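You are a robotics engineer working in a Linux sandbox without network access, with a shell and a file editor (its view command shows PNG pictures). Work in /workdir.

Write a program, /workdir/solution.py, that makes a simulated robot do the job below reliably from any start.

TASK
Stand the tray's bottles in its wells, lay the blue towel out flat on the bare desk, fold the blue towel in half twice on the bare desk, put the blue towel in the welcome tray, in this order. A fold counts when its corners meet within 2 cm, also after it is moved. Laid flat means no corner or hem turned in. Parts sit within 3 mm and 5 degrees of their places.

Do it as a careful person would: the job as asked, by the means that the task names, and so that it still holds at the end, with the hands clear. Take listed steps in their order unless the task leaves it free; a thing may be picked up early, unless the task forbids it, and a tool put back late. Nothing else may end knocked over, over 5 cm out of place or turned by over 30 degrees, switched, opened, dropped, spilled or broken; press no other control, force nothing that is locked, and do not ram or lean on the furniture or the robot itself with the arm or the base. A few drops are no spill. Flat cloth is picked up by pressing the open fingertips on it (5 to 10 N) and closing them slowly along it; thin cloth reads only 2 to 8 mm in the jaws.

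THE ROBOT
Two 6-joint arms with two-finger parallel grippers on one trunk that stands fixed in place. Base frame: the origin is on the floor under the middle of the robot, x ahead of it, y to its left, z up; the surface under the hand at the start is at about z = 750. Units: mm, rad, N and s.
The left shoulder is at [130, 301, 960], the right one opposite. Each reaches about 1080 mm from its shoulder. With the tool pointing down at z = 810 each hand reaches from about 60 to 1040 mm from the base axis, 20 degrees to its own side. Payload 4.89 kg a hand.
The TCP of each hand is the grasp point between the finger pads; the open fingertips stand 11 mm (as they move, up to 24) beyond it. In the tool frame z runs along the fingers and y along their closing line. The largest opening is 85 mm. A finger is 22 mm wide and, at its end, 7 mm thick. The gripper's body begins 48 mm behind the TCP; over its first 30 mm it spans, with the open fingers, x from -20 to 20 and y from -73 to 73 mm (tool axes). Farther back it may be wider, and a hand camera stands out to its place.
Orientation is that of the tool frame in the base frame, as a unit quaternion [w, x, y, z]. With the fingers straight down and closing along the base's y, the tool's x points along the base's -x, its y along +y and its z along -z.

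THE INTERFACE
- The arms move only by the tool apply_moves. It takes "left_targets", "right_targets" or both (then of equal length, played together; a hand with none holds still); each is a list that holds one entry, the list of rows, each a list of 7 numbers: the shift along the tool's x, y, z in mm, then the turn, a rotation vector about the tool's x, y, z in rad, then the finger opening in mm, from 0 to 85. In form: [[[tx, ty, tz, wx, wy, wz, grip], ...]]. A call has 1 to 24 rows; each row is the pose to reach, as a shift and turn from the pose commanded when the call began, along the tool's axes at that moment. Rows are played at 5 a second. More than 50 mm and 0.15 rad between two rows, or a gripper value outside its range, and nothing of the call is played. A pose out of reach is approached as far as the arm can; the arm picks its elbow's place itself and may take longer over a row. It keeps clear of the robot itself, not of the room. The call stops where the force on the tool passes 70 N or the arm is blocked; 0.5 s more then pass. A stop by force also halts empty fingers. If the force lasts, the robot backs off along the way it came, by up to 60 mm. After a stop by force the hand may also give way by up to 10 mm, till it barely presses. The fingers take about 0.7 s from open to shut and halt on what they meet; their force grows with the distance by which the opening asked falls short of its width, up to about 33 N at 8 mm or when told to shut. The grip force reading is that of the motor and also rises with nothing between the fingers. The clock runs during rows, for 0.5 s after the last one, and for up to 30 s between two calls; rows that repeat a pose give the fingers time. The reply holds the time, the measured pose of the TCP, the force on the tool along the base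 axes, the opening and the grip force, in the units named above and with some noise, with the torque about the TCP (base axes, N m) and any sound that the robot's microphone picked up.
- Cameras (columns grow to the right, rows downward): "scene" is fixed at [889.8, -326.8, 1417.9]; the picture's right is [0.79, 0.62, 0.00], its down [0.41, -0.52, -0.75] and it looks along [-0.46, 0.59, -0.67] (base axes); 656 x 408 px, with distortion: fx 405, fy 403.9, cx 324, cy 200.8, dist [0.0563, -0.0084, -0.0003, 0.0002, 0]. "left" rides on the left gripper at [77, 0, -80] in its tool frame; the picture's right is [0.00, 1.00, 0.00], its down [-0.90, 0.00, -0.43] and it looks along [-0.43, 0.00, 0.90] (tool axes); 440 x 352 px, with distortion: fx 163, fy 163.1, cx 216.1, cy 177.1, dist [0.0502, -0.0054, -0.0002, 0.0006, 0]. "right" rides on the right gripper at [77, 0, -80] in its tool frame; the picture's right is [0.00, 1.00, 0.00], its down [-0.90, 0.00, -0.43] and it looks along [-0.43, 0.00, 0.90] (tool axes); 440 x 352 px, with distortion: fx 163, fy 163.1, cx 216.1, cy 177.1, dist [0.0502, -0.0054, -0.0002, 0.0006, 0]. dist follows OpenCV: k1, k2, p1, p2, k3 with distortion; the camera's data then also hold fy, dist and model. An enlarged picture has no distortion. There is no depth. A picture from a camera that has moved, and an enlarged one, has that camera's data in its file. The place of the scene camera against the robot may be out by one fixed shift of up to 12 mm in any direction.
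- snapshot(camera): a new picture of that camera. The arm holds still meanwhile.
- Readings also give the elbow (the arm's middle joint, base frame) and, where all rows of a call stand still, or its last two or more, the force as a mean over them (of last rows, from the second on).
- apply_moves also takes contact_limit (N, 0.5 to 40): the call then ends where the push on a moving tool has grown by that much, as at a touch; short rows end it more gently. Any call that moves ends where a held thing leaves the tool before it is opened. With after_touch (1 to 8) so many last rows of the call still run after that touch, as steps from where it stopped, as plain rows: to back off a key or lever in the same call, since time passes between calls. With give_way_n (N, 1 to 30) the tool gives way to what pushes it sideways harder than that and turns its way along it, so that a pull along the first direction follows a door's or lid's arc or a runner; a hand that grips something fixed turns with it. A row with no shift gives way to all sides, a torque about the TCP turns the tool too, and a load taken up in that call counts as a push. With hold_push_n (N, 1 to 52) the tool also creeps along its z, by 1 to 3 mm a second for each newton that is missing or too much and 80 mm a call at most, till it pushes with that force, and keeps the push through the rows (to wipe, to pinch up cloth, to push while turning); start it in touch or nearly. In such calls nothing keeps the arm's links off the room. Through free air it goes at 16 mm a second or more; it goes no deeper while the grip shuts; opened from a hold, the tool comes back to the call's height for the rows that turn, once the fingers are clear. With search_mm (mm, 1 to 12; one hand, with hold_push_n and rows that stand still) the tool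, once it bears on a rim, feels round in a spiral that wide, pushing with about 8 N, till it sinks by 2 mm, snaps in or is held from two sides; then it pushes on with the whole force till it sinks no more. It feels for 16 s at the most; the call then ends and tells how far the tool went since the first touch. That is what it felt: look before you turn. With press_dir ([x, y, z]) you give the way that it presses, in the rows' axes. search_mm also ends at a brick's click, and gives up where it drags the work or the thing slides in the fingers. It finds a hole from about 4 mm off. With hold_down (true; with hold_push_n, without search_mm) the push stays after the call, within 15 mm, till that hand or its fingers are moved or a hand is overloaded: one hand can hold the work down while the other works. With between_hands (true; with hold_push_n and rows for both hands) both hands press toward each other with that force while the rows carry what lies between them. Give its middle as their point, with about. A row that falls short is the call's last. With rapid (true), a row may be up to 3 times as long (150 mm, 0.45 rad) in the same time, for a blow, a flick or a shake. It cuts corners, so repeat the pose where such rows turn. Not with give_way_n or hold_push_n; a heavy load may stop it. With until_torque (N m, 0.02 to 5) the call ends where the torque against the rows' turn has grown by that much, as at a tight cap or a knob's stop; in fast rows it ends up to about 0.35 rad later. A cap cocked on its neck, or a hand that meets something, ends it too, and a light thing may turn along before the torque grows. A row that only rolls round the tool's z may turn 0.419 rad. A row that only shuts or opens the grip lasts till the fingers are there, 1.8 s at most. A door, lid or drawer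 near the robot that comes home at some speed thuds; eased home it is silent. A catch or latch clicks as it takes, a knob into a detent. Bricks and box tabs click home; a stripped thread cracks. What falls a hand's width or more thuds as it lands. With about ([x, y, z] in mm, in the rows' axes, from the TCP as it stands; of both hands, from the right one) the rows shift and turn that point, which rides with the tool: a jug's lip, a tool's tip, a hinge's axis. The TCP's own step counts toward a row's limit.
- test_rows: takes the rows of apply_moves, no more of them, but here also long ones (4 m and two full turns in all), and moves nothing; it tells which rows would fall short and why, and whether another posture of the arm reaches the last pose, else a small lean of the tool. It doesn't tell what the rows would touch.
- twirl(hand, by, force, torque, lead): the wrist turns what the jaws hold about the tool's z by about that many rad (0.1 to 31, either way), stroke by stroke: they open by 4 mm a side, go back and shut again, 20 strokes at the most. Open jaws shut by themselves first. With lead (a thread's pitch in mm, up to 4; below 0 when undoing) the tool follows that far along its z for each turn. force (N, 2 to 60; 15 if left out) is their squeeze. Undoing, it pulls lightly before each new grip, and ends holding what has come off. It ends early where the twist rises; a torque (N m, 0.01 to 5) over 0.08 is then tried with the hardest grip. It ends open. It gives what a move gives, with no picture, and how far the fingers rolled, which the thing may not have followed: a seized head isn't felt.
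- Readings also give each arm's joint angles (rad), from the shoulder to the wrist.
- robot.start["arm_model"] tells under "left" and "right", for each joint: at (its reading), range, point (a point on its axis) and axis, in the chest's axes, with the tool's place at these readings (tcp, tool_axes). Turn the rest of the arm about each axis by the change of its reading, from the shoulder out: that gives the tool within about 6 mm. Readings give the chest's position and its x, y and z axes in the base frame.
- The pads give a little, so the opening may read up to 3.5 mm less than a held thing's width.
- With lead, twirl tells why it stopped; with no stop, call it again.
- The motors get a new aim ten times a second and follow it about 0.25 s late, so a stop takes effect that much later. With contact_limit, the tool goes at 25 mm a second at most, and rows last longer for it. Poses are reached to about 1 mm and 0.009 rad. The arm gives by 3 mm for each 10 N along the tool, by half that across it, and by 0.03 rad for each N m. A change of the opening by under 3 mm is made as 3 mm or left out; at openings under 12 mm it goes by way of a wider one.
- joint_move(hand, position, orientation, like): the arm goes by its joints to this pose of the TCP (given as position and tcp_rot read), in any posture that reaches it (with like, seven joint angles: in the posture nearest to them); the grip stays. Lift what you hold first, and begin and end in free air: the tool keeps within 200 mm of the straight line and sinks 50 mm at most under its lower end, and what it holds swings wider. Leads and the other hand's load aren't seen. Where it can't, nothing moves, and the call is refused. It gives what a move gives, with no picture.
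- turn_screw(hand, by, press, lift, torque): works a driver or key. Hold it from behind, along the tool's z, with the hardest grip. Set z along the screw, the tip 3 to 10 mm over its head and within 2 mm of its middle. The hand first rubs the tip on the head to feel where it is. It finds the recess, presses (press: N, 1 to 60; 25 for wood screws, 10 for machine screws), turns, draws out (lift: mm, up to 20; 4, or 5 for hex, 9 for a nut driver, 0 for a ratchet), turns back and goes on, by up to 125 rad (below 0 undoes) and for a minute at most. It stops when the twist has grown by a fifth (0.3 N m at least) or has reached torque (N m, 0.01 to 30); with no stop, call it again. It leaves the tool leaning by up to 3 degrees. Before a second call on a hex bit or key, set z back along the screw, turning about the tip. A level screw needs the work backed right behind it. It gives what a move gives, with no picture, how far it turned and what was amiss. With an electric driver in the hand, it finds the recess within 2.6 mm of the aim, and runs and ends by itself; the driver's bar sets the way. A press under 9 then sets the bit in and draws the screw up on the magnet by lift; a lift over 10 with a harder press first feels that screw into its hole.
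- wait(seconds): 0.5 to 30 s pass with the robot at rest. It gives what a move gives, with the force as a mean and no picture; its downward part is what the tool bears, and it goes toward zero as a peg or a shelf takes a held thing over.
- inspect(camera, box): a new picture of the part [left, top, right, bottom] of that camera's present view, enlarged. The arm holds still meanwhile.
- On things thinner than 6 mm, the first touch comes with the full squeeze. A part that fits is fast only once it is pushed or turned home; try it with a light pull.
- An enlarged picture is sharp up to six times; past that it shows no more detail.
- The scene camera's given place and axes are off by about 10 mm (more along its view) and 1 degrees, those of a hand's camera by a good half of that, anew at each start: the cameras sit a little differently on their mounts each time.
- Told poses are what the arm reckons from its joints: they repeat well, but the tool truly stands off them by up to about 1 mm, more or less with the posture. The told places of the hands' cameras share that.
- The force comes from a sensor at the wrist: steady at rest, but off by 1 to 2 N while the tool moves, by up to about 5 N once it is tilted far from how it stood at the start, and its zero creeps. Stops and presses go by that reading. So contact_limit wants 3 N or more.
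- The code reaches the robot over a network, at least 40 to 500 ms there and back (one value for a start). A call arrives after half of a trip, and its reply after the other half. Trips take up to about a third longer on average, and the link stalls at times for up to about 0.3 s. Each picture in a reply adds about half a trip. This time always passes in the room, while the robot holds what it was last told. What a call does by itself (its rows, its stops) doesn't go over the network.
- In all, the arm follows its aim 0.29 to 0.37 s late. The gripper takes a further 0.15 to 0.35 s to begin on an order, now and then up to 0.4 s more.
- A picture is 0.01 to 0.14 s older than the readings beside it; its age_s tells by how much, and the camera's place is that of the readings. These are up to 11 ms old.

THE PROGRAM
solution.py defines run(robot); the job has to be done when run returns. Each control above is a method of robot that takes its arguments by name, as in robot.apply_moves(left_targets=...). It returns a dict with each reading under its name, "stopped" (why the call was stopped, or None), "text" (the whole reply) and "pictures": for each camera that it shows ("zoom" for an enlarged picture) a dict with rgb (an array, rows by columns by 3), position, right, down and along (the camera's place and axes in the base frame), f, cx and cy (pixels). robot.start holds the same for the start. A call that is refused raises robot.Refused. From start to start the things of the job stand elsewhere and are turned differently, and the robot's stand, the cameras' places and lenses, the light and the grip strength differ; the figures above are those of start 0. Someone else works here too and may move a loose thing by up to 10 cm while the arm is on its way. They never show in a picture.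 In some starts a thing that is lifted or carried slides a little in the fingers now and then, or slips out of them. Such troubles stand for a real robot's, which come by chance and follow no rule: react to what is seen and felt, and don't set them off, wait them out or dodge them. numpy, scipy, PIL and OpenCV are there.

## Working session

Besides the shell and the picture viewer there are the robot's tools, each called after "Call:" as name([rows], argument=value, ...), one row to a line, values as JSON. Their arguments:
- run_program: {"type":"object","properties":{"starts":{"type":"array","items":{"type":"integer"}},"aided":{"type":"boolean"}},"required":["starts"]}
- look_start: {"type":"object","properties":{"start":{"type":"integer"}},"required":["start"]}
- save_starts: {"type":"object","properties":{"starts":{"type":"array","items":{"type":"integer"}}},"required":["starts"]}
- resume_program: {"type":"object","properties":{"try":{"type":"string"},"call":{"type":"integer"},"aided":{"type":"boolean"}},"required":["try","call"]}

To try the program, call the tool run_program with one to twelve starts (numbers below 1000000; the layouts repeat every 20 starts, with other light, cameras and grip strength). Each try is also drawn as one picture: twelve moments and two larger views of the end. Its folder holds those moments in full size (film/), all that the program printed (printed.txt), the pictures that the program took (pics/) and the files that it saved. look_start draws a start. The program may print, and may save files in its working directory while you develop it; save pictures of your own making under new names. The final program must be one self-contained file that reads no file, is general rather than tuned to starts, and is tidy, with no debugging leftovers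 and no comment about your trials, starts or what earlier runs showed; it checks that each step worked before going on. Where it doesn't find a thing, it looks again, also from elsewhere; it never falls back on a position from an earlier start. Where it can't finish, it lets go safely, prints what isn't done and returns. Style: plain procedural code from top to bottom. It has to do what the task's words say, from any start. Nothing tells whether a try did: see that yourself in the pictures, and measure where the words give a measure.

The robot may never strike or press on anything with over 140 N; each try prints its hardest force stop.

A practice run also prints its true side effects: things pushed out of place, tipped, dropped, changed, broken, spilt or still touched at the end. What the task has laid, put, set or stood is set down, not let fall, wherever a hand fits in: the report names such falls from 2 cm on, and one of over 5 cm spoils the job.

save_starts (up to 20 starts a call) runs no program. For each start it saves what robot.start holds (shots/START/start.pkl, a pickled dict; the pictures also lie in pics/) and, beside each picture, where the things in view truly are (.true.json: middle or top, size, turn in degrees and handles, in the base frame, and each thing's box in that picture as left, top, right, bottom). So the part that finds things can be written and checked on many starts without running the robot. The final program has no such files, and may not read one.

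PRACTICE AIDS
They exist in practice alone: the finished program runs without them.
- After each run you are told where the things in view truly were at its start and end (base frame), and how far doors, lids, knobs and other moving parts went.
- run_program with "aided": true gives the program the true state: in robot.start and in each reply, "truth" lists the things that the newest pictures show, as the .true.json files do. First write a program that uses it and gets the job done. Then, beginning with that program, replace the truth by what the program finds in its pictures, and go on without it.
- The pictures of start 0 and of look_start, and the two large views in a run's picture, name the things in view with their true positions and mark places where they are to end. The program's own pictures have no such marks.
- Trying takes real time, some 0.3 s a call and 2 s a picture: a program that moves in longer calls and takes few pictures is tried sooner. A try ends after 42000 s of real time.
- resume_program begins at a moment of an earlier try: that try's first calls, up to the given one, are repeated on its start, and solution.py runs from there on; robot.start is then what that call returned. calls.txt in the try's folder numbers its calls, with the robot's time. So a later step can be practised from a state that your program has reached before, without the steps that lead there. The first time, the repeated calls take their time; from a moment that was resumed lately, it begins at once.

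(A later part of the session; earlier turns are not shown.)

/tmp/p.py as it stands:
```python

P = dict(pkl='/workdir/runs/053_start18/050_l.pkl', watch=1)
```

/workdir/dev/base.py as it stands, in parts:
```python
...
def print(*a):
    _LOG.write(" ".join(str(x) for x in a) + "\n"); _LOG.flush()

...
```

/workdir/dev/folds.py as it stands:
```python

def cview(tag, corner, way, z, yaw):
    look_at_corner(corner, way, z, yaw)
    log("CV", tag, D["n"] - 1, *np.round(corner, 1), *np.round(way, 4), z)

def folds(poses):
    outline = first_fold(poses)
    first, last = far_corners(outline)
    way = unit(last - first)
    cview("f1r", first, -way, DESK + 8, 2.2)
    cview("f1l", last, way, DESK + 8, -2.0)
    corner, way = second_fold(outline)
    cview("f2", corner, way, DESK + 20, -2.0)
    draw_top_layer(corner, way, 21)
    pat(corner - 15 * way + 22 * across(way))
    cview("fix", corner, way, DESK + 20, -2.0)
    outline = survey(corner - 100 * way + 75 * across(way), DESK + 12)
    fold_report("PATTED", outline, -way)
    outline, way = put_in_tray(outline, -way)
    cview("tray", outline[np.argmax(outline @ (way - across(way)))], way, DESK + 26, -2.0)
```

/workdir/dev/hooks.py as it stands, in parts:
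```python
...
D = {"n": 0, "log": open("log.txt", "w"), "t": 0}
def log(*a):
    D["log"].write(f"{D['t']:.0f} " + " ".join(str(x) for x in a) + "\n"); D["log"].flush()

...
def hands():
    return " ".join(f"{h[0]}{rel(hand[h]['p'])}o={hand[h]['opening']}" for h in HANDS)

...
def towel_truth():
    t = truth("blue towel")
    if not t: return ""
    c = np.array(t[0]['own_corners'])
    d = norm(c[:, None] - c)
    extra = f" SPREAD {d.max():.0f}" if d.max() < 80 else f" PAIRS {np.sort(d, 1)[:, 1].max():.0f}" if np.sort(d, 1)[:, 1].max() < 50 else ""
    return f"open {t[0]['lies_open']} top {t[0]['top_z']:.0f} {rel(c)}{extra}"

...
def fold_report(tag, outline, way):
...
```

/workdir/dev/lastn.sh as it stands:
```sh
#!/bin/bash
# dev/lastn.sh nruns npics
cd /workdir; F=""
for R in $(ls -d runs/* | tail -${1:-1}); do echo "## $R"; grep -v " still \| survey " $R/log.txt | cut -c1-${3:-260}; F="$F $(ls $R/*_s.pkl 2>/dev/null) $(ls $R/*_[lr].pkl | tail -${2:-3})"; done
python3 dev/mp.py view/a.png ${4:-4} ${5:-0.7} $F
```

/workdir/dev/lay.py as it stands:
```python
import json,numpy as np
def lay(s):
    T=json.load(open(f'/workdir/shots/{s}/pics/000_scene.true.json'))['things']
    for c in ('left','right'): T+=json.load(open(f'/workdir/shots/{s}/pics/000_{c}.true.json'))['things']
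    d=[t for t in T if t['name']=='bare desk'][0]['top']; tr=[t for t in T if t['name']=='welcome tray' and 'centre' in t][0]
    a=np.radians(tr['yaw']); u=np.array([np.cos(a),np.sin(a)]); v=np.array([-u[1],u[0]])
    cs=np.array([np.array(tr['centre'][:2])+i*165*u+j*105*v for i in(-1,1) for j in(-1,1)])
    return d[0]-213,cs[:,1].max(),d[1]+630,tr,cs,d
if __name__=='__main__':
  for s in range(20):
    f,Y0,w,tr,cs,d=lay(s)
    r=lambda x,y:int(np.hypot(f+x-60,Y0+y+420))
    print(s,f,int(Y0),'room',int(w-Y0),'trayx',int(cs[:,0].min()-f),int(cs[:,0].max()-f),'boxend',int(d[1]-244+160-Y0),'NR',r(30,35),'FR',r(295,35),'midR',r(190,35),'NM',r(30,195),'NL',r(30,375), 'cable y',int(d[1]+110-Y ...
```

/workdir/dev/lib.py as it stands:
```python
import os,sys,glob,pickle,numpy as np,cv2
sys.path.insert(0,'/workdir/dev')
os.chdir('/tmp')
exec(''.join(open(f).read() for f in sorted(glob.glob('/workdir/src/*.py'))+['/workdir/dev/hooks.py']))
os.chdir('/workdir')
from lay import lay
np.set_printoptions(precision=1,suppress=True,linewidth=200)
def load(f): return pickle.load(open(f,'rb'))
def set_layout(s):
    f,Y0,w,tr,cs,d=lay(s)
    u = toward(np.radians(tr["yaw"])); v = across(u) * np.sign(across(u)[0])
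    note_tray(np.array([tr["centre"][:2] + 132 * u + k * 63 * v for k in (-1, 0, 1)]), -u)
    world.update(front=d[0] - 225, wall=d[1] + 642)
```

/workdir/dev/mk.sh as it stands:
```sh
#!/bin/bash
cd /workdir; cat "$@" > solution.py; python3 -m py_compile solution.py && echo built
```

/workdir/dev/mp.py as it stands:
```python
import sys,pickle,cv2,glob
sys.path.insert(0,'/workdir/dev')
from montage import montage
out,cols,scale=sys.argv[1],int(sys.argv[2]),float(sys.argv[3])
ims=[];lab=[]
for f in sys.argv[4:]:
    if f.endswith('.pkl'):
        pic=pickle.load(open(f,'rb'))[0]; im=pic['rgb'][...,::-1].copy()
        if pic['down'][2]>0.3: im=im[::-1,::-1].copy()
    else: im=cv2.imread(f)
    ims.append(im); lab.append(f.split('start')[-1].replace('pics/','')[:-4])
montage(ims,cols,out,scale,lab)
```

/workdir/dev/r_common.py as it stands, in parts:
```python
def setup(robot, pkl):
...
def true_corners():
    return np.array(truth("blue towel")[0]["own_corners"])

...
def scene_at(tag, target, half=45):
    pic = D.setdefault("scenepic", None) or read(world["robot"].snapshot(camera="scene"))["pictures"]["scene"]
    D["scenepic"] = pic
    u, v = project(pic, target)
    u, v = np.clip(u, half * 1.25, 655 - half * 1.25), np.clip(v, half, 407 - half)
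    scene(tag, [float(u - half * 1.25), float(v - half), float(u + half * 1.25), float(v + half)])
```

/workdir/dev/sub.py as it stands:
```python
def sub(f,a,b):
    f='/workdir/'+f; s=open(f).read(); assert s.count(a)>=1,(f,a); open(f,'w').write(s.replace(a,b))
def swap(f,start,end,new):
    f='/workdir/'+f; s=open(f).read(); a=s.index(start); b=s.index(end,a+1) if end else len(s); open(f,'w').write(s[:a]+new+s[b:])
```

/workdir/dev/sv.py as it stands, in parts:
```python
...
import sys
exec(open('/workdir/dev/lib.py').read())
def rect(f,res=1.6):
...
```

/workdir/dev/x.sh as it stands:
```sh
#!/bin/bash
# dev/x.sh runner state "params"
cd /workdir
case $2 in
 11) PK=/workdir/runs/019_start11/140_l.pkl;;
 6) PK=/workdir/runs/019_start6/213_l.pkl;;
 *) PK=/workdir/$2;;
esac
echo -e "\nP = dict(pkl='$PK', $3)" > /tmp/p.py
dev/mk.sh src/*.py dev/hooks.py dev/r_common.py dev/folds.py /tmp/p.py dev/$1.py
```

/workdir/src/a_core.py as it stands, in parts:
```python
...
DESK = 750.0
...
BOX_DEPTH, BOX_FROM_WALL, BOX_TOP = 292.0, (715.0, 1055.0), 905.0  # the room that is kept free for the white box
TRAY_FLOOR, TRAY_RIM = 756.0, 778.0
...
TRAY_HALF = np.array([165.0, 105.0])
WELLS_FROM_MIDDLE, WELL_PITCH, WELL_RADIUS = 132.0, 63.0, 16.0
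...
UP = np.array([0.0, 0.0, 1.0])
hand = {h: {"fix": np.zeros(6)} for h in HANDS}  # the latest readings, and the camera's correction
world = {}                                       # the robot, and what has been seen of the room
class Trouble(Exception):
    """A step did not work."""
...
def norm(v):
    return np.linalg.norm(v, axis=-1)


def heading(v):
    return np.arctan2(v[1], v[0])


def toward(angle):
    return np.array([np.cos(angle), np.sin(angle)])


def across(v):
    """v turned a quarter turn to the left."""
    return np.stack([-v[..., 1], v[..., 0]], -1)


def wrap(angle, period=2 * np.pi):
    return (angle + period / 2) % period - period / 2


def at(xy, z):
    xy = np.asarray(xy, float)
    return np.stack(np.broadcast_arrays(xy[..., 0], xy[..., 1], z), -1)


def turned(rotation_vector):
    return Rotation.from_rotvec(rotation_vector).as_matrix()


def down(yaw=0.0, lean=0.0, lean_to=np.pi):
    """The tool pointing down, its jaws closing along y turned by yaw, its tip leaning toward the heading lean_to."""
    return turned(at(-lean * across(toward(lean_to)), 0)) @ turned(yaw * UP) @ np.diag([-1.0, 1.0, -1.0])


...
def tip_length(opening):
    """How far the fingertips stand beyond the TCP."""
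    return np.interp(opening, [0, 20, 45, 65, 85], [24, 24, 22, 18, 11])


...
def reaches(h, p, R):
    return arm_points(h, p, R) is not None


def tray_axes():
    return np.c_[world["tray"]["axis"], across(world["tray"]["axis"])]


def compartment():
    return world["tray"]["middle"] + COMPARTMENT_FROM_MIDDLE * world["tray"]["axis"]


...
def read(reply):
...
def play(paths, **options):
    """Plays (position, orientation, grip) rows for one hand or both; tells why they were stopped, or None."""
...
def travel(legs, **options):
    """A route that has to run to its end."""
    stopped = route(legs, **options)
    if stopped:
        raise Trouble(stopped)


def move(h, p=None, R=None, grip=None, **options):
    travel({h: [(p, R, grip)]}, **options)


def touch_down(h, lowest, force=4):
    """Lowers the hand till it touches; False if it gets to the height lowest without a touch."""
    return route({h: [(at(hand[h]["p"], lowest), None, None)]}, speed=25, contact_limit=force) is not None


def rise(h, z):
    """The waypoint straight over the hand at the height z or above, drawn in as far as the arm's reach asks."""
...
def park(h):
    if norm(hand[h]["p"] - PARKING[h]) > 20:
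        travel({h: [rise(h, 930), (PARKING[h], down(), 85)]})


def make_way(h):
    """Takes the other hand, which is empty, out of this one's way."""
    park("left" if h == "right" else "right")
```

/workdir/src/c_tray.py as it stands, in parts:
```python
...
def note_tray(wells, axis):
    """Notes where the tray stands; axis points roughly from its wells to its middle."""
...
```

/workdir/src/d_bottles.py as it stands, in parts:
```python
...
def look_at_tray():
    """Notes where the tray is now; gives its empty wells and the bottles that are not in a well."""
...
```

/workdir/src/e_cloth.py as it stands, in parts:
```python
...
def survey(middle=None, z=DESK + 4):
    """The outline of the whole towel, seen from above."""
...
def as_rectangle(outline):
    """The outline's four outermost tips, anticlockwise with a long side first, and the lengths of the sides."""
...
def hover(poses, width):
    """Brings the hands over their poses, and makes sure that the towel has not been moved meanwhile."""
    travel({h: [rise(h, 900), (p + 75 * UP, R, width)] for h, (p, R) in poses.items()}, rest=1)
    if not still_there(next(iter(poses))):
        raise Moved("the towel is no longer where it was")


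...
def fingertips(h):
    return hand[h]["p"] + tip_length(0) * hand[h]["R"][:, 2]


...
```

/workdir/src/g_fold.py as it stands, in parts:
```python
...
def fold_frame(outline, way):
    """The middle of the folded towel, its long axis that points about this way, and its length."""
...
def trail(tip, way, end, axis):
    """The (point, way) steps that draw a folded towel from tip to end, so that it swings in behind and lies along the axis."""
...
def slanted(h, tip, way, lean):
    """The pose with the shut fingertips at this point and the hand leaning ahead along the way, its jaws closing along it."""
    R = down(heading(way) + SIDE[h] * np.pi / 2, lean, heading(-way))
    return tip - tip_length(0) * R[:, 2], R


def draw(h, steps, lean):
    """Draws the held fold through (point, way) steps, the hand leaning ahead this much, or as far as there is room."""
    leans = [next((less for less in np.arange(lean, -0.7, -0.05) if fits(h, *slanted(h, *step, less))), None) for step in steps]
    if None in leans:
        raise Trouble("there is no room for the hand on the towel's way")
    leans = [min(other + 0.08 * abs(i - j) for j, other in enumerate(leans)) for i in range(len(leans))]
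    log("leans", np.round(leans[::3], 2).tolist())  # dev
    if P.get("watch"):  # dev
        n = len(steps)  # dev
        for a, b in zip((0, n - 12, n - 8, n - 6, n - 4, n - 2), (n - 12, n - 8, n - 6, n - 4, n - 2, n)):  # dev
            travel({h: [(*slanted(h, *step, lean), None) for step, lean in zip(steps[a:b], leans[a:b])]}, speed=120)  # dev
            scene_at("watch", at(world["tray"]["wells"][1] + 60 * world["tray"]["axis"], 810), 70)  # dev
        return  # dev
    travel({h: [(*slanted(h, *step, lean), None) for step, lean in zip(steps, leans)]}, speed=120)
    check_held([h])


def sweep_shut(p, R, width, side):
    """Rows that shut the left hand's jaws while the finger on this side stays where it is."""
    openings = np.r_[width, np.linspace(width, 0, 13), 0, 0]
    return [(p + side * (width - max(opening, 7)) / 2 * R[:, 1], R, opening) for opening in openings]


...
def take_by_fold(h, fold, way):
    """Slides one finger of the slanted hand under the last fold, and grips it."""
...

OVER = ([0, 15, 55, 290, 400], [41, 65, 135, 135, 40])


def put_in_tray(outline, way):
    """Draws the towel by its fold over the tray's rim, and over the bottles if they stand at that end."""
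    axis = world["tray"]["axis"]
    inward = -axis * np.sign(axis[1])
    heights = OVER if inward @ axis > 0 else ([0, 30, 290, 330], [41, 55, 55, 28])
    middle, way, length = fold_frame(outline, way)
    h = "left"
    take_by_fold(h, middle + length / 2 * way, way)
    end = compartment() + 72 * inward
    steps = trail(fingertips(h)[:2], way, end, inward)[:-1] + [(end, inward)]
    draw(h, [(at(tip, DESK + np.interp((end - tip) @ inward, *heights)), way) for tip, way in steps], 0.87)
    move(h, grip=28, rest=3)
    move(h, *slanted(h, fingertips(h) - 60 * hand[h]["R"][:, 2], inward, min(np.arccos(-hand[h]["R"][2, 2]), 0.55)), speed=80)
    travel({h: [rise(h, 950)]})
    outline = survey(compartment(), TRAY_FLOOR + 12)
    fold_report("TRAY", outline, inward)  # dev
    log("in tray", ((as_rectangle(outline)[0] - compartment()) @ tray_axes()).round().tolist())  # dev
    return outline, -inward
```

View /workdir/view/a.png

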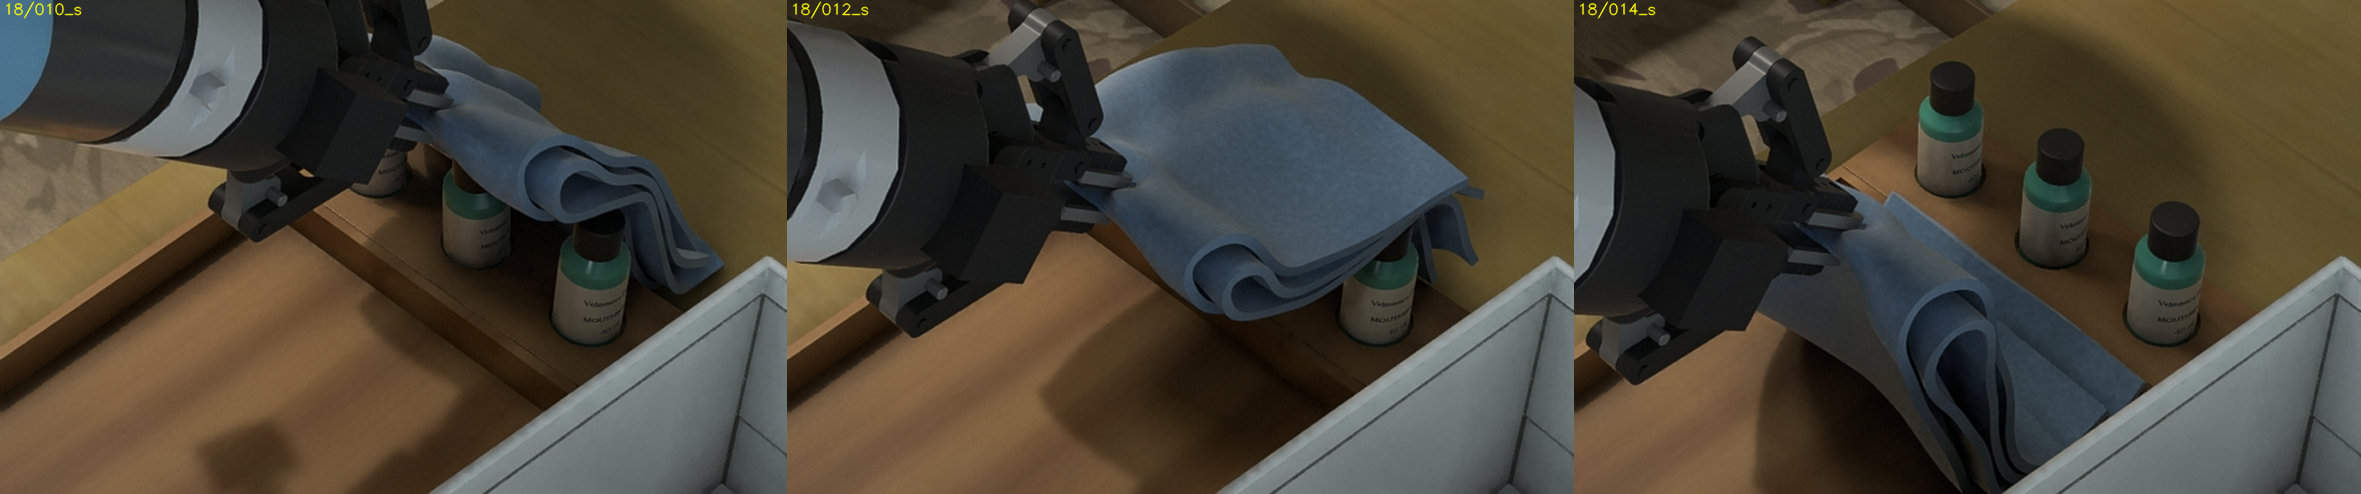

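```bash
cd /workdir; python3 - <<'E'
exec(open('/workdir/dev/sub.py').read())
swap('src/g_fold.py','    if P.get("watch")','    travel({h: [(*slanted(h, *step, lean), None) for step, lean in zip(steps, leans)]}','')
swap('src/g_fold.py','OVER = (',None,'''def put_in_tray(outline, way):
    """Draws the towel by its fold over the tray's rim; it stays flat, so its layers keep their places."""
    inward = -world["tray"]["axis"]
    middle, way, length = fold_frame(outline, way)
    h = "left"
    take_by_fold(h, middle + length / 2 * way, way)
    end = compartment() + 72 * inward
    steps = trail(fingertips(h)[:2], way, end, inward)[:-1] + [(end, inward)]
    draw(h, [(at(tip, DESK + np.interp((end - tip) @ inward, [0, 30, 290, 330], [41, 55, 55, 28])), way) for tip, way in steps], 0.87)
    move(h, grip=28, rest=3)
    move(h, hand[h]["p"] - 60 * hand[h]["R"][:, 2], speed=80)
    travel({h: [rise(h, 950)]})
    outline = survey(compartment(), TRAY_FLOOR + 12)
    fold_report("TRAY", outline, inward)  # dev
    log("in tray", ((as_rectangle(outline)[0] - compartment()) @ tray_axes()).round().tolist())  # dev
    return outline, -inward


def turn_tray(goal, axis):
    """Takes the tray by a long side's rim and swings it round, clear of the white box, to this middle and axis."""
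    tray = world["tray"]
    side = across(tray["axis"]) * (1 if (world["outline"].mean(0) - tray["middle"]) @ across(tray["axis"]) < 0 else -1)
    handle = at(15 * tray["axis"] + (TRAY_HALF[1] - 4) * side, TRAY_FLOOR + 4 + tip_length(0))
    angle = wrap(heading(-axis)) - wrap(heading(-tray["axis"]))
    R = down(heading(-tray["axis"]))
    pivot = np.array([world["front"] + BOX_DEPTH - norm(TRAY_HALF) - 8, goal[1]])
    p = at(tray["middle"], 0) + handle
    make_way("right")
    travel({"right": [rise("right", 900), (at(p, 900), R, 22), (p + 35 * UP, None, None)]}, rest=1)
    if touch_down("right", p[2]):
        raise Trouble("a finger met something beside the tray's rim")
    move("right", grip=0, rest=2)
    log("rim", hands())  # dev
    swing = [(pivot, part * angle) for part in np.linspace(0, 1, 33)] + [(goal, angle)]
    log("fits", [int(reaches("right", at(middle, 0) + turned(turn * UP) @ handle, turned(turn * UP) @ R)) for middle, turn in swing])  # dev
    travel({"right": [(at(middle, 0) + turned(turn * UP) @ handle, turned(turn * UP) @ R, None) for middle, turn in swing]}, speed=60)
    log("turned", hands(), D["last"]["right_force"], D["last"]["right_wrist_torque"])  # dev
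    move("right", grip=20, rest=3)
    travel({"right": [rise("right", 900)]}, speed=100)
    note_tray(goal - WELLS_FROM_MIDDLE * axis + np.outer([-1, 0, 1], WELL_PITCH * across(axis)), axis)
    look_at_tray()
    log("tray off", (world["tray"]["middle"] - goal).round(), np.degrees(wrap(heading(world["tray"]["axis"]) - heading(axis))).round())  # dev
''')
E
cat > dev/r_tr.py <<'E'

def run(robot):
    setup(robot, P["pkl"])
    globals().update({k: v for k, v in P.items() if k.isupper()})
    try:
        deliver(world["outline"], toward(-np.pi / 2))
    except Trouble as trouble:
        log("trouble", trouble, hands())
E
python3 - <<'E'
exec(open('/workdir/dev/sub.py').read())
swap('dev/folds.py','    outline, way = put_in_tray',None,'''    deliver(outline, -way)

def deliver(outline, way):
    home = world["tray"]
    if home["axis"][1] < 0:
        turn_tray(home["middle"], toward(np.pi / 2))
        park("right")
    outline, way = put_in_tray(outline, way)
    cview("tray", outline[np.argmax(outline @ (way - across(way)))], way, DESK + 26, -2.0)
    if home["axis"][1] < 0:
        turn_tray(home["middle"], home["axis"])
        log("end", towel_truth())
''')
exec(open('/workdir/dev/lib.py').read())
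for s in (17,18):
  set_layout(s); t=world['tray']
  for sd in (1,-1):
    handle = at(15 * t["axis"] + (TRAY_HALF[1] - 4) * sd*across(t['axis']), TRAY_FLOOR + 4 + tip_length(0))
    R = down(heading(-t["axis"])); pivot = np.array([world["front"] + 88, t['middle'][1]])
    print(s,sd,''.join(str(int(reaches('right',at(pivot,0)+turned(a*UP)@handle,turned(a*UP)@R))) for a in np.linspace(0.3,-np.pi-0.3,30)))
E
dev/x.sh r_tr runs/053_start18/050_l.pkl ""
```

```text
17 1 111111111111111111111111111111
17 -1 111111111111111111111111111111
18 1 111111111111111111111111111111
18 -1 111111111111111111111111111111
built
```

Call:
resume_program(try="053_start18", call=335, aided=true)

```text
start 18: the program ran to its end; ended at 824 s after 39 calls; force stops 0; side effects: none; picture: runs/055_start18/film.png
truly, at the start (base frame, mm): welcome tray middle [558.0, -6.0, 764.0], turned 93.0 degrees; mouthwash bottle middle [583.0, -110.0, 798.0], turned 93.0 degrees; mouthwash bottle middle [534.0, -40.0, 798.0], turned 93.0 degrees; mouthwash bottle middle [571.0, 34.0, 798.0], turned 93.0 degrees; blue towel middle [585.0, 377.0, 771.0], its own corners [[588.0, 424.0, 753.0], [656.0, 312.0, 753.0], [591.0, 261.0, 754.0], [476.0, 460.0, 753.0]], 28% lying open; bare desk top [615.0, 194.0, 750.0], turned -90.0 degrees; welcome tray top [559.0, -39.0, 756.0], turned 93.0 degrees
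truly, at the end (base frame, mm): welcome tray middle [552.0, -10.0, 764.0], turned 96.0 degrees; mouthwash bottle middle [474.0, 114.0, 798.0], turned 99.0 degrees; mouthwash bottle middle [537.0, 121.0, 798.0], turned 119.0 degrees; mouthwash bottle middle [601.0, 128.0, 798.0], turned 103.0 degrees; blue towel middle [556.0, -46.0, 768.0], its own corners [[515.0, -162.0, 759.0], [494.0, -128.0, 779.0], [501.0, -147.0, 775.0], [502.0, -162.0, 760.0]], 27% lying open; bare desk top [615.0, 194.0, 750.0], turned -90.0 degrees; welcome tray top [555.0, -43.0, 756.0], turned 96.0 degrees; white box middle [834.0, -52.0, 825.0], turned -95.0 degrees; thick USB cable middle [920.0, 166.0, 759.0]
```

```bash
cd /workdir; dev/lastn.sh 1 6 230 3 0.9
```

```text
## runs/055_start18
732 rim l[78,412,1080]o=85.0 r[63,-235,784]o=5.9
732 fits [1, 1, 1, 1, 1, 1, 1, 1, 1, 1, 1, 1, 1, 1, 1, 1, 1, 1, 1, 1, 1, 1, 1, 1, 1, 1, 1, 1, 1, 1, 1, 1, 1, 1]
743 lag [7]
745 turned l[78,412,1080]o=85.0 r[260,-204,784]o=5.9 [-2.3, 0.0, -0.7] [-0.08, -0.04, -0.35]
753 tray [152,-302] loose  empty 0 wellerr [ 1.5 -1.4] | z798 t0 w1 | z798 t0 w0 | z798 t0 w1
753 tray off [-4.  1.] -3.0
769 fold gripped l[137,269,788]o=8.0 r[7,-765,1062]o=85.0 open 0.25 top 791 [[197,458,753],[214,438,773],[214,452,769],[212,455,753]] SPREAD 33
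769 leans [0.87, 0.87, 0.87, 0.87, 0.87, 0.87, 0.87, 0.87, 0.65, 0.41, 0.17]
785 TRAY call 26 len 206 widths [148, 147, 149] sides [192, 139, 205, 134] area 0.252 along [-14, -12, 4, 23] across [-11, 3, 3, 5] XY 40 3D 45 z [9, 10, 25, 29]
785 in tray [[101.0, 72.0], [-91.0, 67.0], [-93.0, -72.0], [111.0, -61.0]]
790 CV tray 28 621.0 132.3 0.0492 0.9988 776.0
803 rim l[77,455,1081]o=85.0 r[58,-150,784]o=5.9
803 fits [1, 1, 1, 1, 1, 1, 1, 1, 1, 1, 1, 1, 1, 1, 1, 1, 1, 1, 1, 1, 1, 1, 1, 1, 1, 1, 1, 1, 1, 1, 1, 1, 1, 1]
814 lag [7]
815 turned l[77,455,1081]o=85.0 r[260,-174,784]o=5.9 [-3.7, 0.1, -0.6] [-0.02, -0.07, 0.25]
823 tray [143,-86] loose  empty 0 wellerr [-1.8 -0.2] | z798 t0 w2 | z798 t0 w1 | z798 t0 w0
823 tray off [-5. -4.] 3.0
823 end open 0.27 top 789 [[122,-368,759],[101,-334,779],[108,-353,775],[109,-368,760]] SPREAD 45
```

View /workdir/view/a.png

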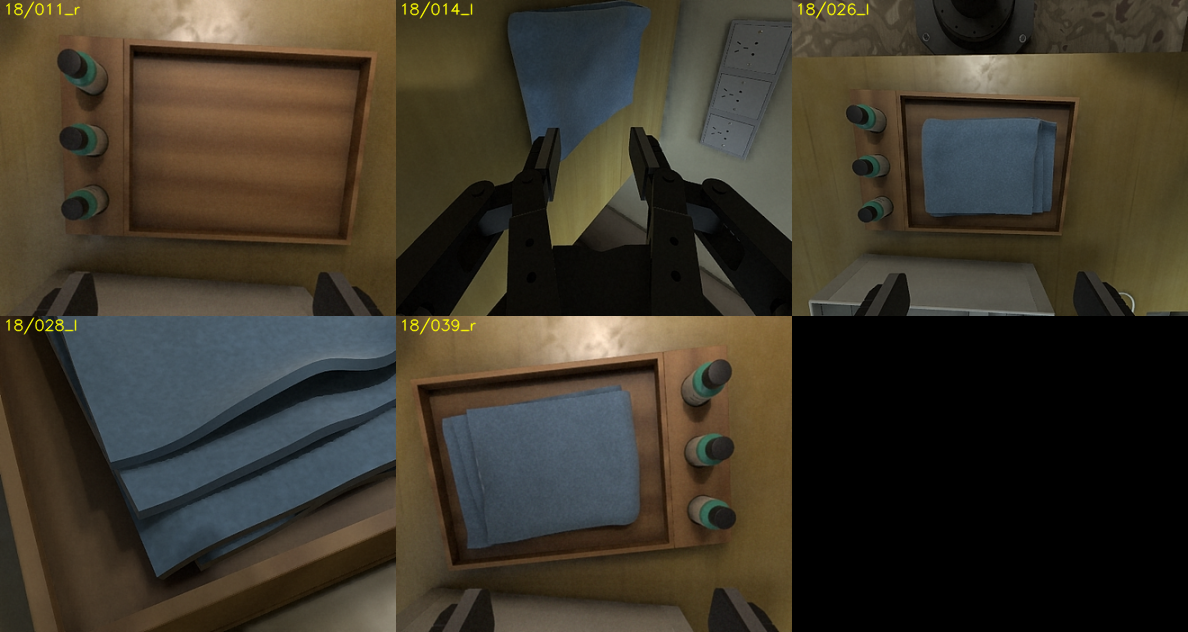

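```bash
cd /workdir; cat dev/r_grip.py; python3 - <<'E'
exec(open('/workdir/dev/lib.py').read())
for f in sorted(glob.glob('runs/055_start18/*.pkl')):
    pic,tr,hd,w=load(f); print(f,[(t['centre'],t['size'],t['yaw']) for t in tr if t['name']=='white box'],w['front'])
import json
for s in range(20):
    set_layout(s)
    for f in glob.glob(f'shots/{s}/pics/*scene*.true.json'):
        T=json.load(open(f)); T=T if isinstance(T,list) else T.get('things',T)
        for t in T:
            if t['name']=='white box':
                a=np.radians(t['yaw']); c=np.array(t['centre'][:2]); u=toward(a)
                K=[c+i*t['size'][0]/2*u+j*t['size'][1]/2*across(u) for i in (-1,1) for j in (-1,1)]
                print(s,t['size'],round(min(k[0] for k in K)-world['front']),round(world['wall']-max(k[1] for k in K)),round(world['wall']-min(k[1] for k in K)))
E
```

```text
def run(robot):
    world["robot"] = robot
    read(robot.start)
    for h in HANDS:
        hand[h]["grip"] = 85
    picture("right", [150, 130, 290, 242])
    def bottle():
        return min(truth("mouthwash bottle"), key=lambda t: norm(np.array(t["centre"][:2]) - hand["right"]["p"][:2]))
    for z, g, steps in [(797, 0, (4, 10, 16, 22, 28, 35)), (797, 0, (35, 35)), (797, 0, (35, 35)), (797, 23, (35, 35)), (806, 0, (35, 35)), (806, 23, (35, 35)), (797, 0, (35, 35)), (806, 0, (35, 35))]:
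        b = bottle()
        move("right", at(b["centre"], 870), down(), 52)
        route({"right": [(at(b["centre"], z), None, None)]}, speed=25, contact_limit=5)
        move("right", grip=g, rest=2)
        out = []
        for k, dz in enumerate(steps):
            s = route({"right": [(at(b["centre"], z + dz) + [0, -20 * (k == len(steps) - 1), 0], None, None)]}, speed=80, rest=2)
            F, G = D["last"]["right_force"][2], D["last"]["right_gripper_force"]
            picture("right", [150, 130, 290, 242])
            out.append(f"{dz}: up {bottle()['centre'][2] - 798:.0f} o {hand['right']['opening']} F {F} G {G}")
        print(z, g, " | ".join(out))
        route({"right": [(at(b["centre"], z + dz), None, None)]}, speed=25, contact_limit=4)
        touch_down("right", z - 3)
        move("right", grip=48, rest=3)
        move("right", at(hand["right"]["p"], 870))
        picture("right", [150, 130, 290, 242])
        if bottle()["tilt"] > 20: return
runs/055_start18/011_r.pkl [([832.0, -52.0, 825.0], [314.0, 234.0, 150.0], -95.0)] 393.3977834759165
runs/055_start18/014_l.pkl [] 393.3977834759165
runs/055_start18/026_l.pkl [([832.0, -52.0, 825.0], [314.0, 234.0, 150.0], -95.0)] 393.3977834759165
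runs/055_start18/028_l.pkl [([832.0, -52.0, 825.0], [314.0, 234.0, 150.0], -95.0)] 393.3977834759165
runs/055_start18/039_r.pkl [([834.0, -52.0, 825.0], [314.0, 234.0, 150.0], -95.0)] 393.3977834759165
0 [314.0, 234.0, 150.0] 298 723 1049
1 [314.0, 234.0, 150.0] 298 723 1049
3 [314.0, 234.0, 150.0] 297 723 1049
4 [314.0, 234.0, 150.0] 297 723 1049
10 [314.0, 234.0, 150.0] 297 723 1049
11 [314.0, 234.0, 150.0] 297 723 1049
12 [314.0, 234.0, 150.0] 298 723 1049
13 [314.0, 234.0, 150.0] 297 723 1049
14 [314.0, 234.0, 150.0] 297 723 1049
15 [314.0, 234.0, 150.0] 297 723 1049
16 [314.0, 234.0, 150.0] 297 723 1049
17 [314.0, 234.0, 150.0] 298 723 1049
19 [314.0, 234.0, 150.0] 298 723 1049
```

```bash
cd /workdir; cat > dev/r_j.py <<'E'

def take_by_fold(h, fold, way):
    W = P.get("W", 62)
    R = slanted(h, np.zeros(3), way, P.get("lean", 0.18))[1]
    p = at(fold + 6 * way, DESK + 2) - tip_length(W) * R[:, 2] + W / 2 * R[:, 1]
    hover({h: (p, R)}, W)
    move(h, p + 20 * UP)
    touch_down(h, p[2] - 8)
    log("touch", hands())
    play({h: sweep_shut(hand[h]["p"], R, W, 1)}, hold_push_n=7, press_dir=(-R[2]).tolist())
    scene_at("gripped", at(fold, 780), 50)

def put_in_tray(outline, way):
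    axis = world["tray"]["axis"]
    inward = -axis * np.sign(axis[1])
    heights = ([0, 15, 35, 250, 360], [35, 60, 112, 112, 35]) if inward @ axis > 0 else ([0, 30, 230, 280], [35, 50, 50, 25])
    middle, way, length = fold_frame(outline, way)
    h = "left"
    take_by_fold(h, middle + length / 2 * way, way)
    end = compartment() + 42 * inward
    steps = trail(fingertips(h)[:2], way, end, inward)[:-1] + [(end, inward)]
    steps = [(at(tip, DESK + np.interp((end - tip) @ inward, *heights)), way) for tip, way in steps]
    n = len(steps)
    for a, b in zip((0, 6, n - 10, n - 6, n - 3), (6, n - 10, n - 6, n - 3, n)):
        draw(h, steps[a:b], P.get("draglean", 0.5))
        scene_at("watch", at(fingertips(h) + [0, 50, 0], 810), 70)
    move(h, hand[h]["p"] - 14 * hand[h]["R"][:, 1] + 5 * UP, grip=40, rest=3)
    move(h, hand[h]["p"] + at(25 * inward, 50), speed=80)
    travel({h: [rise(h, 950)]})
    outline = survey(compartment(), TRAY_FLOOR + 12)
    fold_report("TRAY", outline, inward)
    log("in tray", ((as_rectangle(outline)[0] - compartment()) @ tray_axes()).round().tolist())
    scene_at("end", at(compartment(), 780), 60)
    return outline, -inward

def run(robot):
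    setup(robot, P["pkl"])
    try:
        put_in_tray(world["outline"], toward(-np.pi / 2))
    except Trouble as trouble:
        log("trouble", trouble, hands())
E
dev/x.sh r_j runs/053_start18/050_l.pkl ""
```

```text
built
```

Call:
resume_program(try="053_start18", call=335, aided=true)

```text
start 18: the program ran to its end; ended at 755 s after 23 calls; force stops 0; side effects: none; picture: runs/056_start18/film.png
truly, at the start (base frame, mm): welcome tray middle [558.0, -6.0, 764.0], turned 93.0 degrees; mouthwash bottle middle [583.0, -110.0, 798.0], turned 93.0 degrees; mouthwash bottle middle [534.0, -40.0, 798.0], turned 93.0 degrees; mouthwash bottle middle [571.0, 34.0, 798.0], turned 93.0 degrees; blue towel middle [585.0, 377.0, 771.0], its own corners [[588.0, 424.0, 753.0], [656.0, 312.0, 753.0], [591.0, 261.0, 754.0], [476.0, 460.0, 753.0]], 28% lying open; bare desk top [615.0, 194.0, 750.0], turned -90.0 degrees; welcome tray top [559.0, -39.0, 756.0], turned 93.0 degrees
truly, at the end (base frame, mm): welcome tray middle [557.0, -7.0, 764.0], turned 93.0 degrees; mouthwash bottle middle [485.0, 121.0, 798.0], turned 104.0 degrees; mouthwash bottle middle [550.0, 125.0, 798.0], turned 107.0 degrees; mouthwash bottle middle [613.0, 129.0, 798.0], turned 84.0 degrees; blue towel middle [556.0, -34.0, 769.0], its own corners [[610.0, 83.0, 759.0], [626.0, 42.0, 778.0], [619.0, 63.0, 774.0], [619.0, 71.0, 763.0]], 26% lying open; bare desk top [615.0, 194.0, 750.0], turned -90.0 degrees; welcome tray top [559.0, -40.0, 756.0], turned 93.0 degrees; white box middle [812.0, -50.0, 825.0], turned -93.0 degrees
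```

```bash
cd /workdir; dev/lastn.sh 1 1 230 4 0.7
```

```text
## runs/056_start18
727 touch l[139,239,776]o=62.3 r[7,-808,1058]o=85.0
732 gripped l[141,266,786]o=11.9 r[7,-808,1058]o=85.0 open 0.23 top 799 [[197,416,753],[215,397,773],[214,410,769],[211,413,753]] SPREAD 33
732 leans [0.5, 0.5]
735 watch l[141,163,804]o=11.9 r[7,-808,1058]o=85.0 open 0.23 top 814 [[194,328,753],[212,308,773],[211,322,769],[209,325,753]] SPREAD 34
735 leans [0.5, 0.5, 0.5, 0.45, 0.5, 0.5, 0.5]
740 watch l[158,-140,883]o=11.9 r[7,-808,1058]o=85.0 open 0.18 top 893 [[199,-2,753],[219,-29,791],[214,-17,771],[209,-17,757]] SPREAD 51
740 leans [0.5, 0.5]
742 watch l[163,-205,883]o=11.9 r[7,-808,1058]o=85.0 open 0.2 top 893 [[191,-33,804],[218,-63,852],[211,-41,845],[195,-40,811]] SPREAD 63
742 leans [0.5]
744 watch l[166,-253,883]o=11.9 r[7,-808,1058]o=85.0 open 0.18 top 893 [[217,-121,759],[232,-158,777],[226,-138,772],[227,-132,764]] SPREAD 44
744 leans [0.5]
747 watch l[169,-300,806]o=11.9 r[7,-808,1058]o=85.0 open 0.24 top 816 [[217,-121,759],[232,-161,778],[226,-140,774],[227,-133,764]] SPREAD 47
754 TRAY call 22 len 208 widths [144, 147, 147] sides [191, 134, 204, 133] area 0.250 along [-19, -6, 2, 23] across [-6, 1, 0, 5] XY 44 3D 48 z [9, 13, 24, 28]
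754 in tray [[-104.0, -77.0], [86.0, -67.0], [91.0, 67.0], [-113.0, 55.0]]
754 end l[206,-247,1071]o=85.0 r[7,-808,1058]o=85.0 open 0.26 top 796 [[217,-124,759],[233,-165,778],[226,-144,774],[226,-136,763]] SPREAD 48
```

View /workdir/view/a.png

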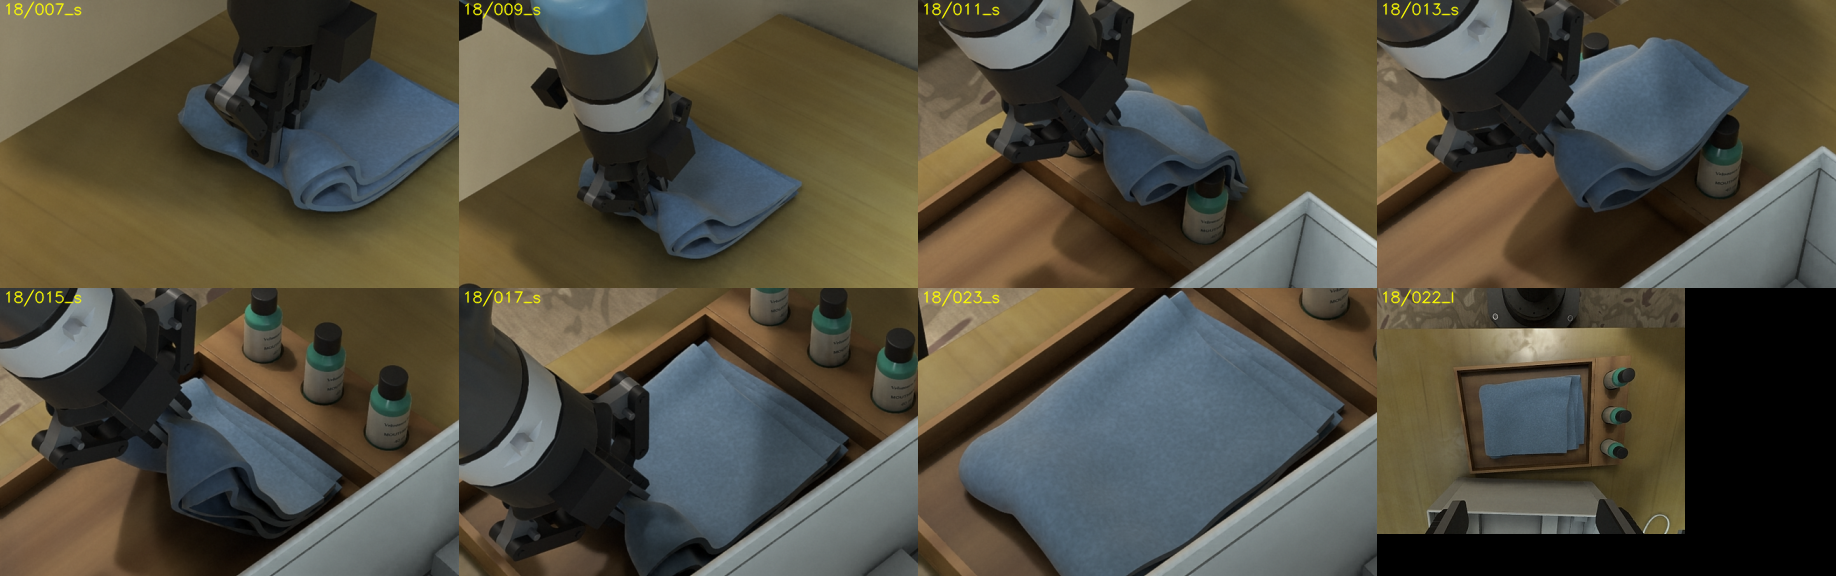

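```bash
cd /workdir; sed -n 35,78p dev/r_e2e.py; for r in 043_start6 044_start6 045_start6 046_start11; do echo "## $r"; grep -v " still \| survey " runs/$r/log.txt | cut -c1-230; done; tail -3 runs/054_start18/calls.txt
```

```text
    log("pinch", hands())
    a, b = fingertips(h)[:2], F - (d + P.get("short", 12)) * u
    def pose(f, z, lean):
        for l in np.arange(lean, -0.3, -0.05):
            R = down(yaw, l, heading(-u))
            p = at(a + f * (b - a), DESK + z) - 24 * R[:, 2]
            if fits(h, p, R): break
        return p, R, None
    top, lean = P.get("top", 140), P.get("lean", 0.7)
    travel({h: [pose(0.08, 50, 0), pose(0.25, 0.75 * top, 0), pose(0.5, top, 0.1)]}, speed=100)

    travel({h: [pose(0.8, 0.6 * top, lean), pose(1, P.get("zend", 27), lean)]}, speed=100, rest=1)
    log("hold", hands())

    move(h, grip=P.get("open", 40), rest=3)
    travel({h: [pose(1 + P.get("fwd", 45) / norm(b - a), P.get("zend", 27) + P.get("up", 12), lean - 0.25)]}, speed=60)
    travel({h: [(hand[h]["p"] + at(-30 * u, 60), down(yaw), None)]})
    outline = survey(middle + 100 * u, DESK + 12)
    fold_report("FOLD2", outline, -u)
    log(towel_truth())
    if P.get("fix"):
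        c = true_corners(); c = c[np.argsort(c[:, 2])]
        g, d = P.get("g2", 40), P.get("d2", 30)
        R = down(yaw)
        Q = c[3, :2] + P.get("in2", 35) * across(u) - d * u
        p = at(Q + g / 2 * u, DESK + 20) - tip_length(g) * R[:, 2]
        travel({h: [(p + 70 * UP, R, g), (p + 18 * UP, None, None)]})
        touch_down(h, p[2] - 12, 3)
        p = hand[h]["p"]
        log("touch", hands(), D["last"]["left_force"])
        play({h: [(p - (g - max(o, 5)) / 2 * R[:, 1] + (tip_length(o) - tip_length(g)) * UP, R, o) for o in (g, *np.linspace(g - 4, 0, 8), 0, 0)]})
        p = hand[h]["p"]
        scene_at("pinched", at(F - 40 * u, 770), 30)
        pull = (c[2, :2] - c[3, :2]) @ u + P.get("extra", 0)
        travel({h: [(p + 25 * UP, None, None), (p + at(pull * u, 25), None, None), (p + at(pull * u, 6), None, None)]}, speed=60)
        scene_at("pulled", at(F - 40 * u, 770), 30)
        move(h, grip=40, rest=3)
        travel({h: [(hand[h]["p"] + at(20 * u, 15), None, None), rise(h, 900)]}, speed=80)
        outline = survey(middle + 100 * u, DESK + 12)
        fold_report("FIXED", outline, -u)
        scene_at("fixed", at(F - 40 * u, 770), 30)
    if P.get("tray"):
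        put_in_tray(outline, -u)
        scene_at("tray", at(compartment(), 770), 45)
## 043_start6
392 state /workdir/runs/035_start6/176_l.pkl 0.5
398 touch l[158,65,774]o=64.4 r[-91,-923,1056]o=85.1
404 pinch l[159,92,783]o=9.2 r[-91,-923,1056]o=85.1 open 0.46 top 794 [[201,422,753],[205,91,759],[208,78,768],[210,419,759]] PAIRS 16
410 hold l[159,360,800]o=8.9 r[-91,-923,1056]o=85.1
417 FOLD2 call 16 len 196 widths [145, 146, 148] sides [186, 140, 204, 145] area 0.241 along [-16, -13, -24, 53] across [-4, 4, 2, -2] XY 78 3D 80 z [3, 9, 25, 42]
417 {'pkl': '/workdir/runs/019_start11/140_l.pkl', 'dx': 15, 'short': -8, 'lean': 0.3, 'up': 0, 'g': 64, 'd': 74, 'lean0': 0, 'fwd': 80} open 0.26 top 800 [[201,425,753],[207,356,792],[206,434,775],[209,423,759]] SPREAD 80
## 044_start6
392 state /workdir/runs/035_start6/176_l.pkl 0.5
398 touch l[158,48,771]o=66.2 r[-91,-923,1056]o=85.1
403 pinch l[158,76,783]o=8.9 r[-91,-923,1056]o=85.1 open 0.47 top 787 [[203,418,753],[198,60,766],[201,55,772],[211,415,759]] PAIRS 10
410 hold l[159,373,800]o=8.5 r[-91,-923,1056]o=85.1
417 FOLD2 call 16 len 206 widths [148, 145, 148] sides [182, 140, 210, 141] area 0.247 along [0, 3, -14, 11] across [-4, 4, -1, 1] XY 25 3D 28 z [3, 9, 21, 28]
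417 {'pkl': '/workdir/runs/019_start11/140_l.pkl', 'dx': 15, 'short': -8, 'lean': 0.3, 'up': 0, 'g': 66, 'd': 60, 'lean0': 0.11, 'fwd': 65} open 0.26 top 788 [[203,418,753],[208,407,778],[206,432,771],[211,415,759]] SPREAD 28
## 045_start6
349 state /workdir/runs/035_start6/159_l.pkl 0.4
367 pinch l[176,399,780]o=5.2 r[176,35,801]o=36.3
374 pinch l[176,398,781]o=5.2 r[176,35,780]o=4.1
394 FOLD1 call 19 len 402 widths [147, 145, 154] sides [386, 154, 396, 140] area 0.493 top-bottom [12, -4] [12, 22] z [3, 3, 9, 10]
399 touch l[158,43,772]o=62.5 r[-89,-922,1061]o=85.1
404 pinch l[159,69,781]o=8.5 r[-89,-922,1061]o=85.1
410 hold l[169,380,799]o=8.1 r[-89,-922,1061]o=85.1
418 FOLD2 call 32 len 205 widths [151, 146, 150] sides [191, 152, 203, 144] area 0.251 along [12, -1, -8, -4] across [9, -13, 4, 0] XY 26 3D 26 z [3, 8, 9, 21]
418 {'pkl': '/workdir/runs/019_start11/140_l.pkl', 'dx': 15, 'short': -8, 'lean': 0.3, 'up': 0, 'g': 62, 'd': 56, 'lean0': 0.12, 'fwd': 65, 'SHEAR': -0.3, 'CREEP': 6} open 0.27 top 785 [[225,409,753],[216,425,771],[220,429,759],[2
## 046_start11
276 state /workdir/runs/035_start11/126_l.pkl 0.7
291 pinch l[173,404,783]o=3.2 r[173,44,798]o=35.6
304 pinch l[173,404,783]o=3.2 r[173,45,781]o=4.8
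324 FOLD1 call 19 len 398 widths [148, 146, 148] sides [395, 146, 400, 145] area 0.490 top-bottom [2, -2] [1, -5] z [3, 3, 8, 10]
330 touch l[162,44,773]o=62.0 r[59,-700,1059]o=85.2
335 pinch l[162,71,782]o=8.0 r[59,-700,1059]o=85.2
341 hold l[158,380,799]o=7.6 r[59,-700,1059]o=85.2
349 FOLD2 call 32 len 206 widths [146, 141, 148] sides [190, 147, 207, 145] area 0.245 along [4, 3, -12, 6] across [-1, 5, 0, -3] XY 18 3D 25 z [3, 9, 19, 28]
349 {'pkl': '/workdir/runs/019_start11/140_l.pkl', 'dx': 15, 'short': -8, 'lean': 0.3, 'up': 0, 'g': 62, 'd': 56, 'lean0': 0.12, 'fwd': 65, 'SHEAR': -0.3, 'CREEP': 6} open 0.26 top 786 [[206,418,753],[204,416,778],[206,434,769],[2
360 756.1 s inspect
361 760.8 s apply_moves
362 761.0 s inspect
```

```bash
cd /workdir; cat > dev/r_k.py <<'E'

def report(tag, way):
    outline = survey(world["outline"].mean(0), TRAY_FLOOR + 12)
    fold_report(tag, outline, -way)
    log(towel_truth())

def run(robot):
    setup(robot, P["pkl"])
    way = fold_frame(world["outline"], toward(np.pi / 2))[1]
    for n in range(P.get("n", 3)):
        c = true_corners(); c = c[np.argsort(c[:, 2])]
        lag = (c[:2, :2].mean(0) - c[3, :2]) @ way
        if P["mode"] == "stroke":
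            R = down(heading(way) - np.pi)
            p = at(c[3, :2] - 25 * way + 62 * across(way), 800)
            travel({"left": [rise("left", 900), (p + 100 * UP, R, 85), (p + 10 * UP, None, None)]}, rest=1)
            touch_down("left", 765, 3)
            log("touch", hands(), D["last"]["left_force"])
            move("left", hand["left"]["p"] + P.get("dz", 2) * UP, rest=2)
            log("raised", hands(), D["last"]["left_force"])
            move("left", hand["left"]["p"] + at(min(lag + 3, 25) * way, 0), speed=40, rest=2)
            log("stroked", hands(), D["last"]["left_force"])
            scene_at("s", at(compartment(), 780), 50)
        report("FIX", way)
E
dev/x.sh r_k runs/054_start18/027_l.pkl "mode='stroke'"
```

```text
built
```

Call:
resume_program(try="054_start18", call=362, aided=true)

```text
start 18: the program ran to its end; ended at 805 s after 22 calls; force stops 0; side effects: none; picture: runs/057_start18/film.png
truly, at the start (base frame, mm): welcome tray middle [558.0, -6.0, 764.0], turned 93.0 degrees; mouthwash bottle middle [583.0, -110.0, 798.0], turned 93.0 degrees; mouthwash bottle middle [534.0, -40.0, 798.0], turned 93.0 degrees; mouthwash bottle middle [571.0, 34.0, 798.0], turned 93.0 degrees; blue towel middle [585.0, 377.0, 771.0], its own corners [[588.0, 424.0, 753.0], [656.0, 312.0, 753.0], [591.0, 261.0, 754.0], [476.0, 460.0, 753.0]], 28% lying open; bare desk top [615.0, 194.0, 750.0], turned -90.0 degrees; welcome tray top [559.0, -39.0, 756.0], turned 93.0 degrees
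truly, at the end (base frame, mm): welcome tray middle [557.0, -7.0, 764.0], turned 93.0 degrees; mouthwash bottle middle [485.0, 121.0, 798.0], turned 104.0 degrees; mouthwash bottle middle [550.0, 126.0, 798.0], turned 107.0 degrees; mouthwash bottle middle [613.0, 129.0, 798.0], turned 83.0 degrees; blue towel middle [561.0, -12.0, 769.0], its own corners [[624.0, 76.0, 759.0], [626.0, 81.0, 779.0], [627.0, 88.0, 773.0], [632.0, 88.0, 762.0]], 26% lying open; bare desk top [615.0, 194.0, 750.0], turned -90.0 degrees; welcome tray top [559.0, -40.0, 756.0], turned 93.0 degrees; white box middle [812.0, -50.0, 825.0], turned -93.0 degrees
```

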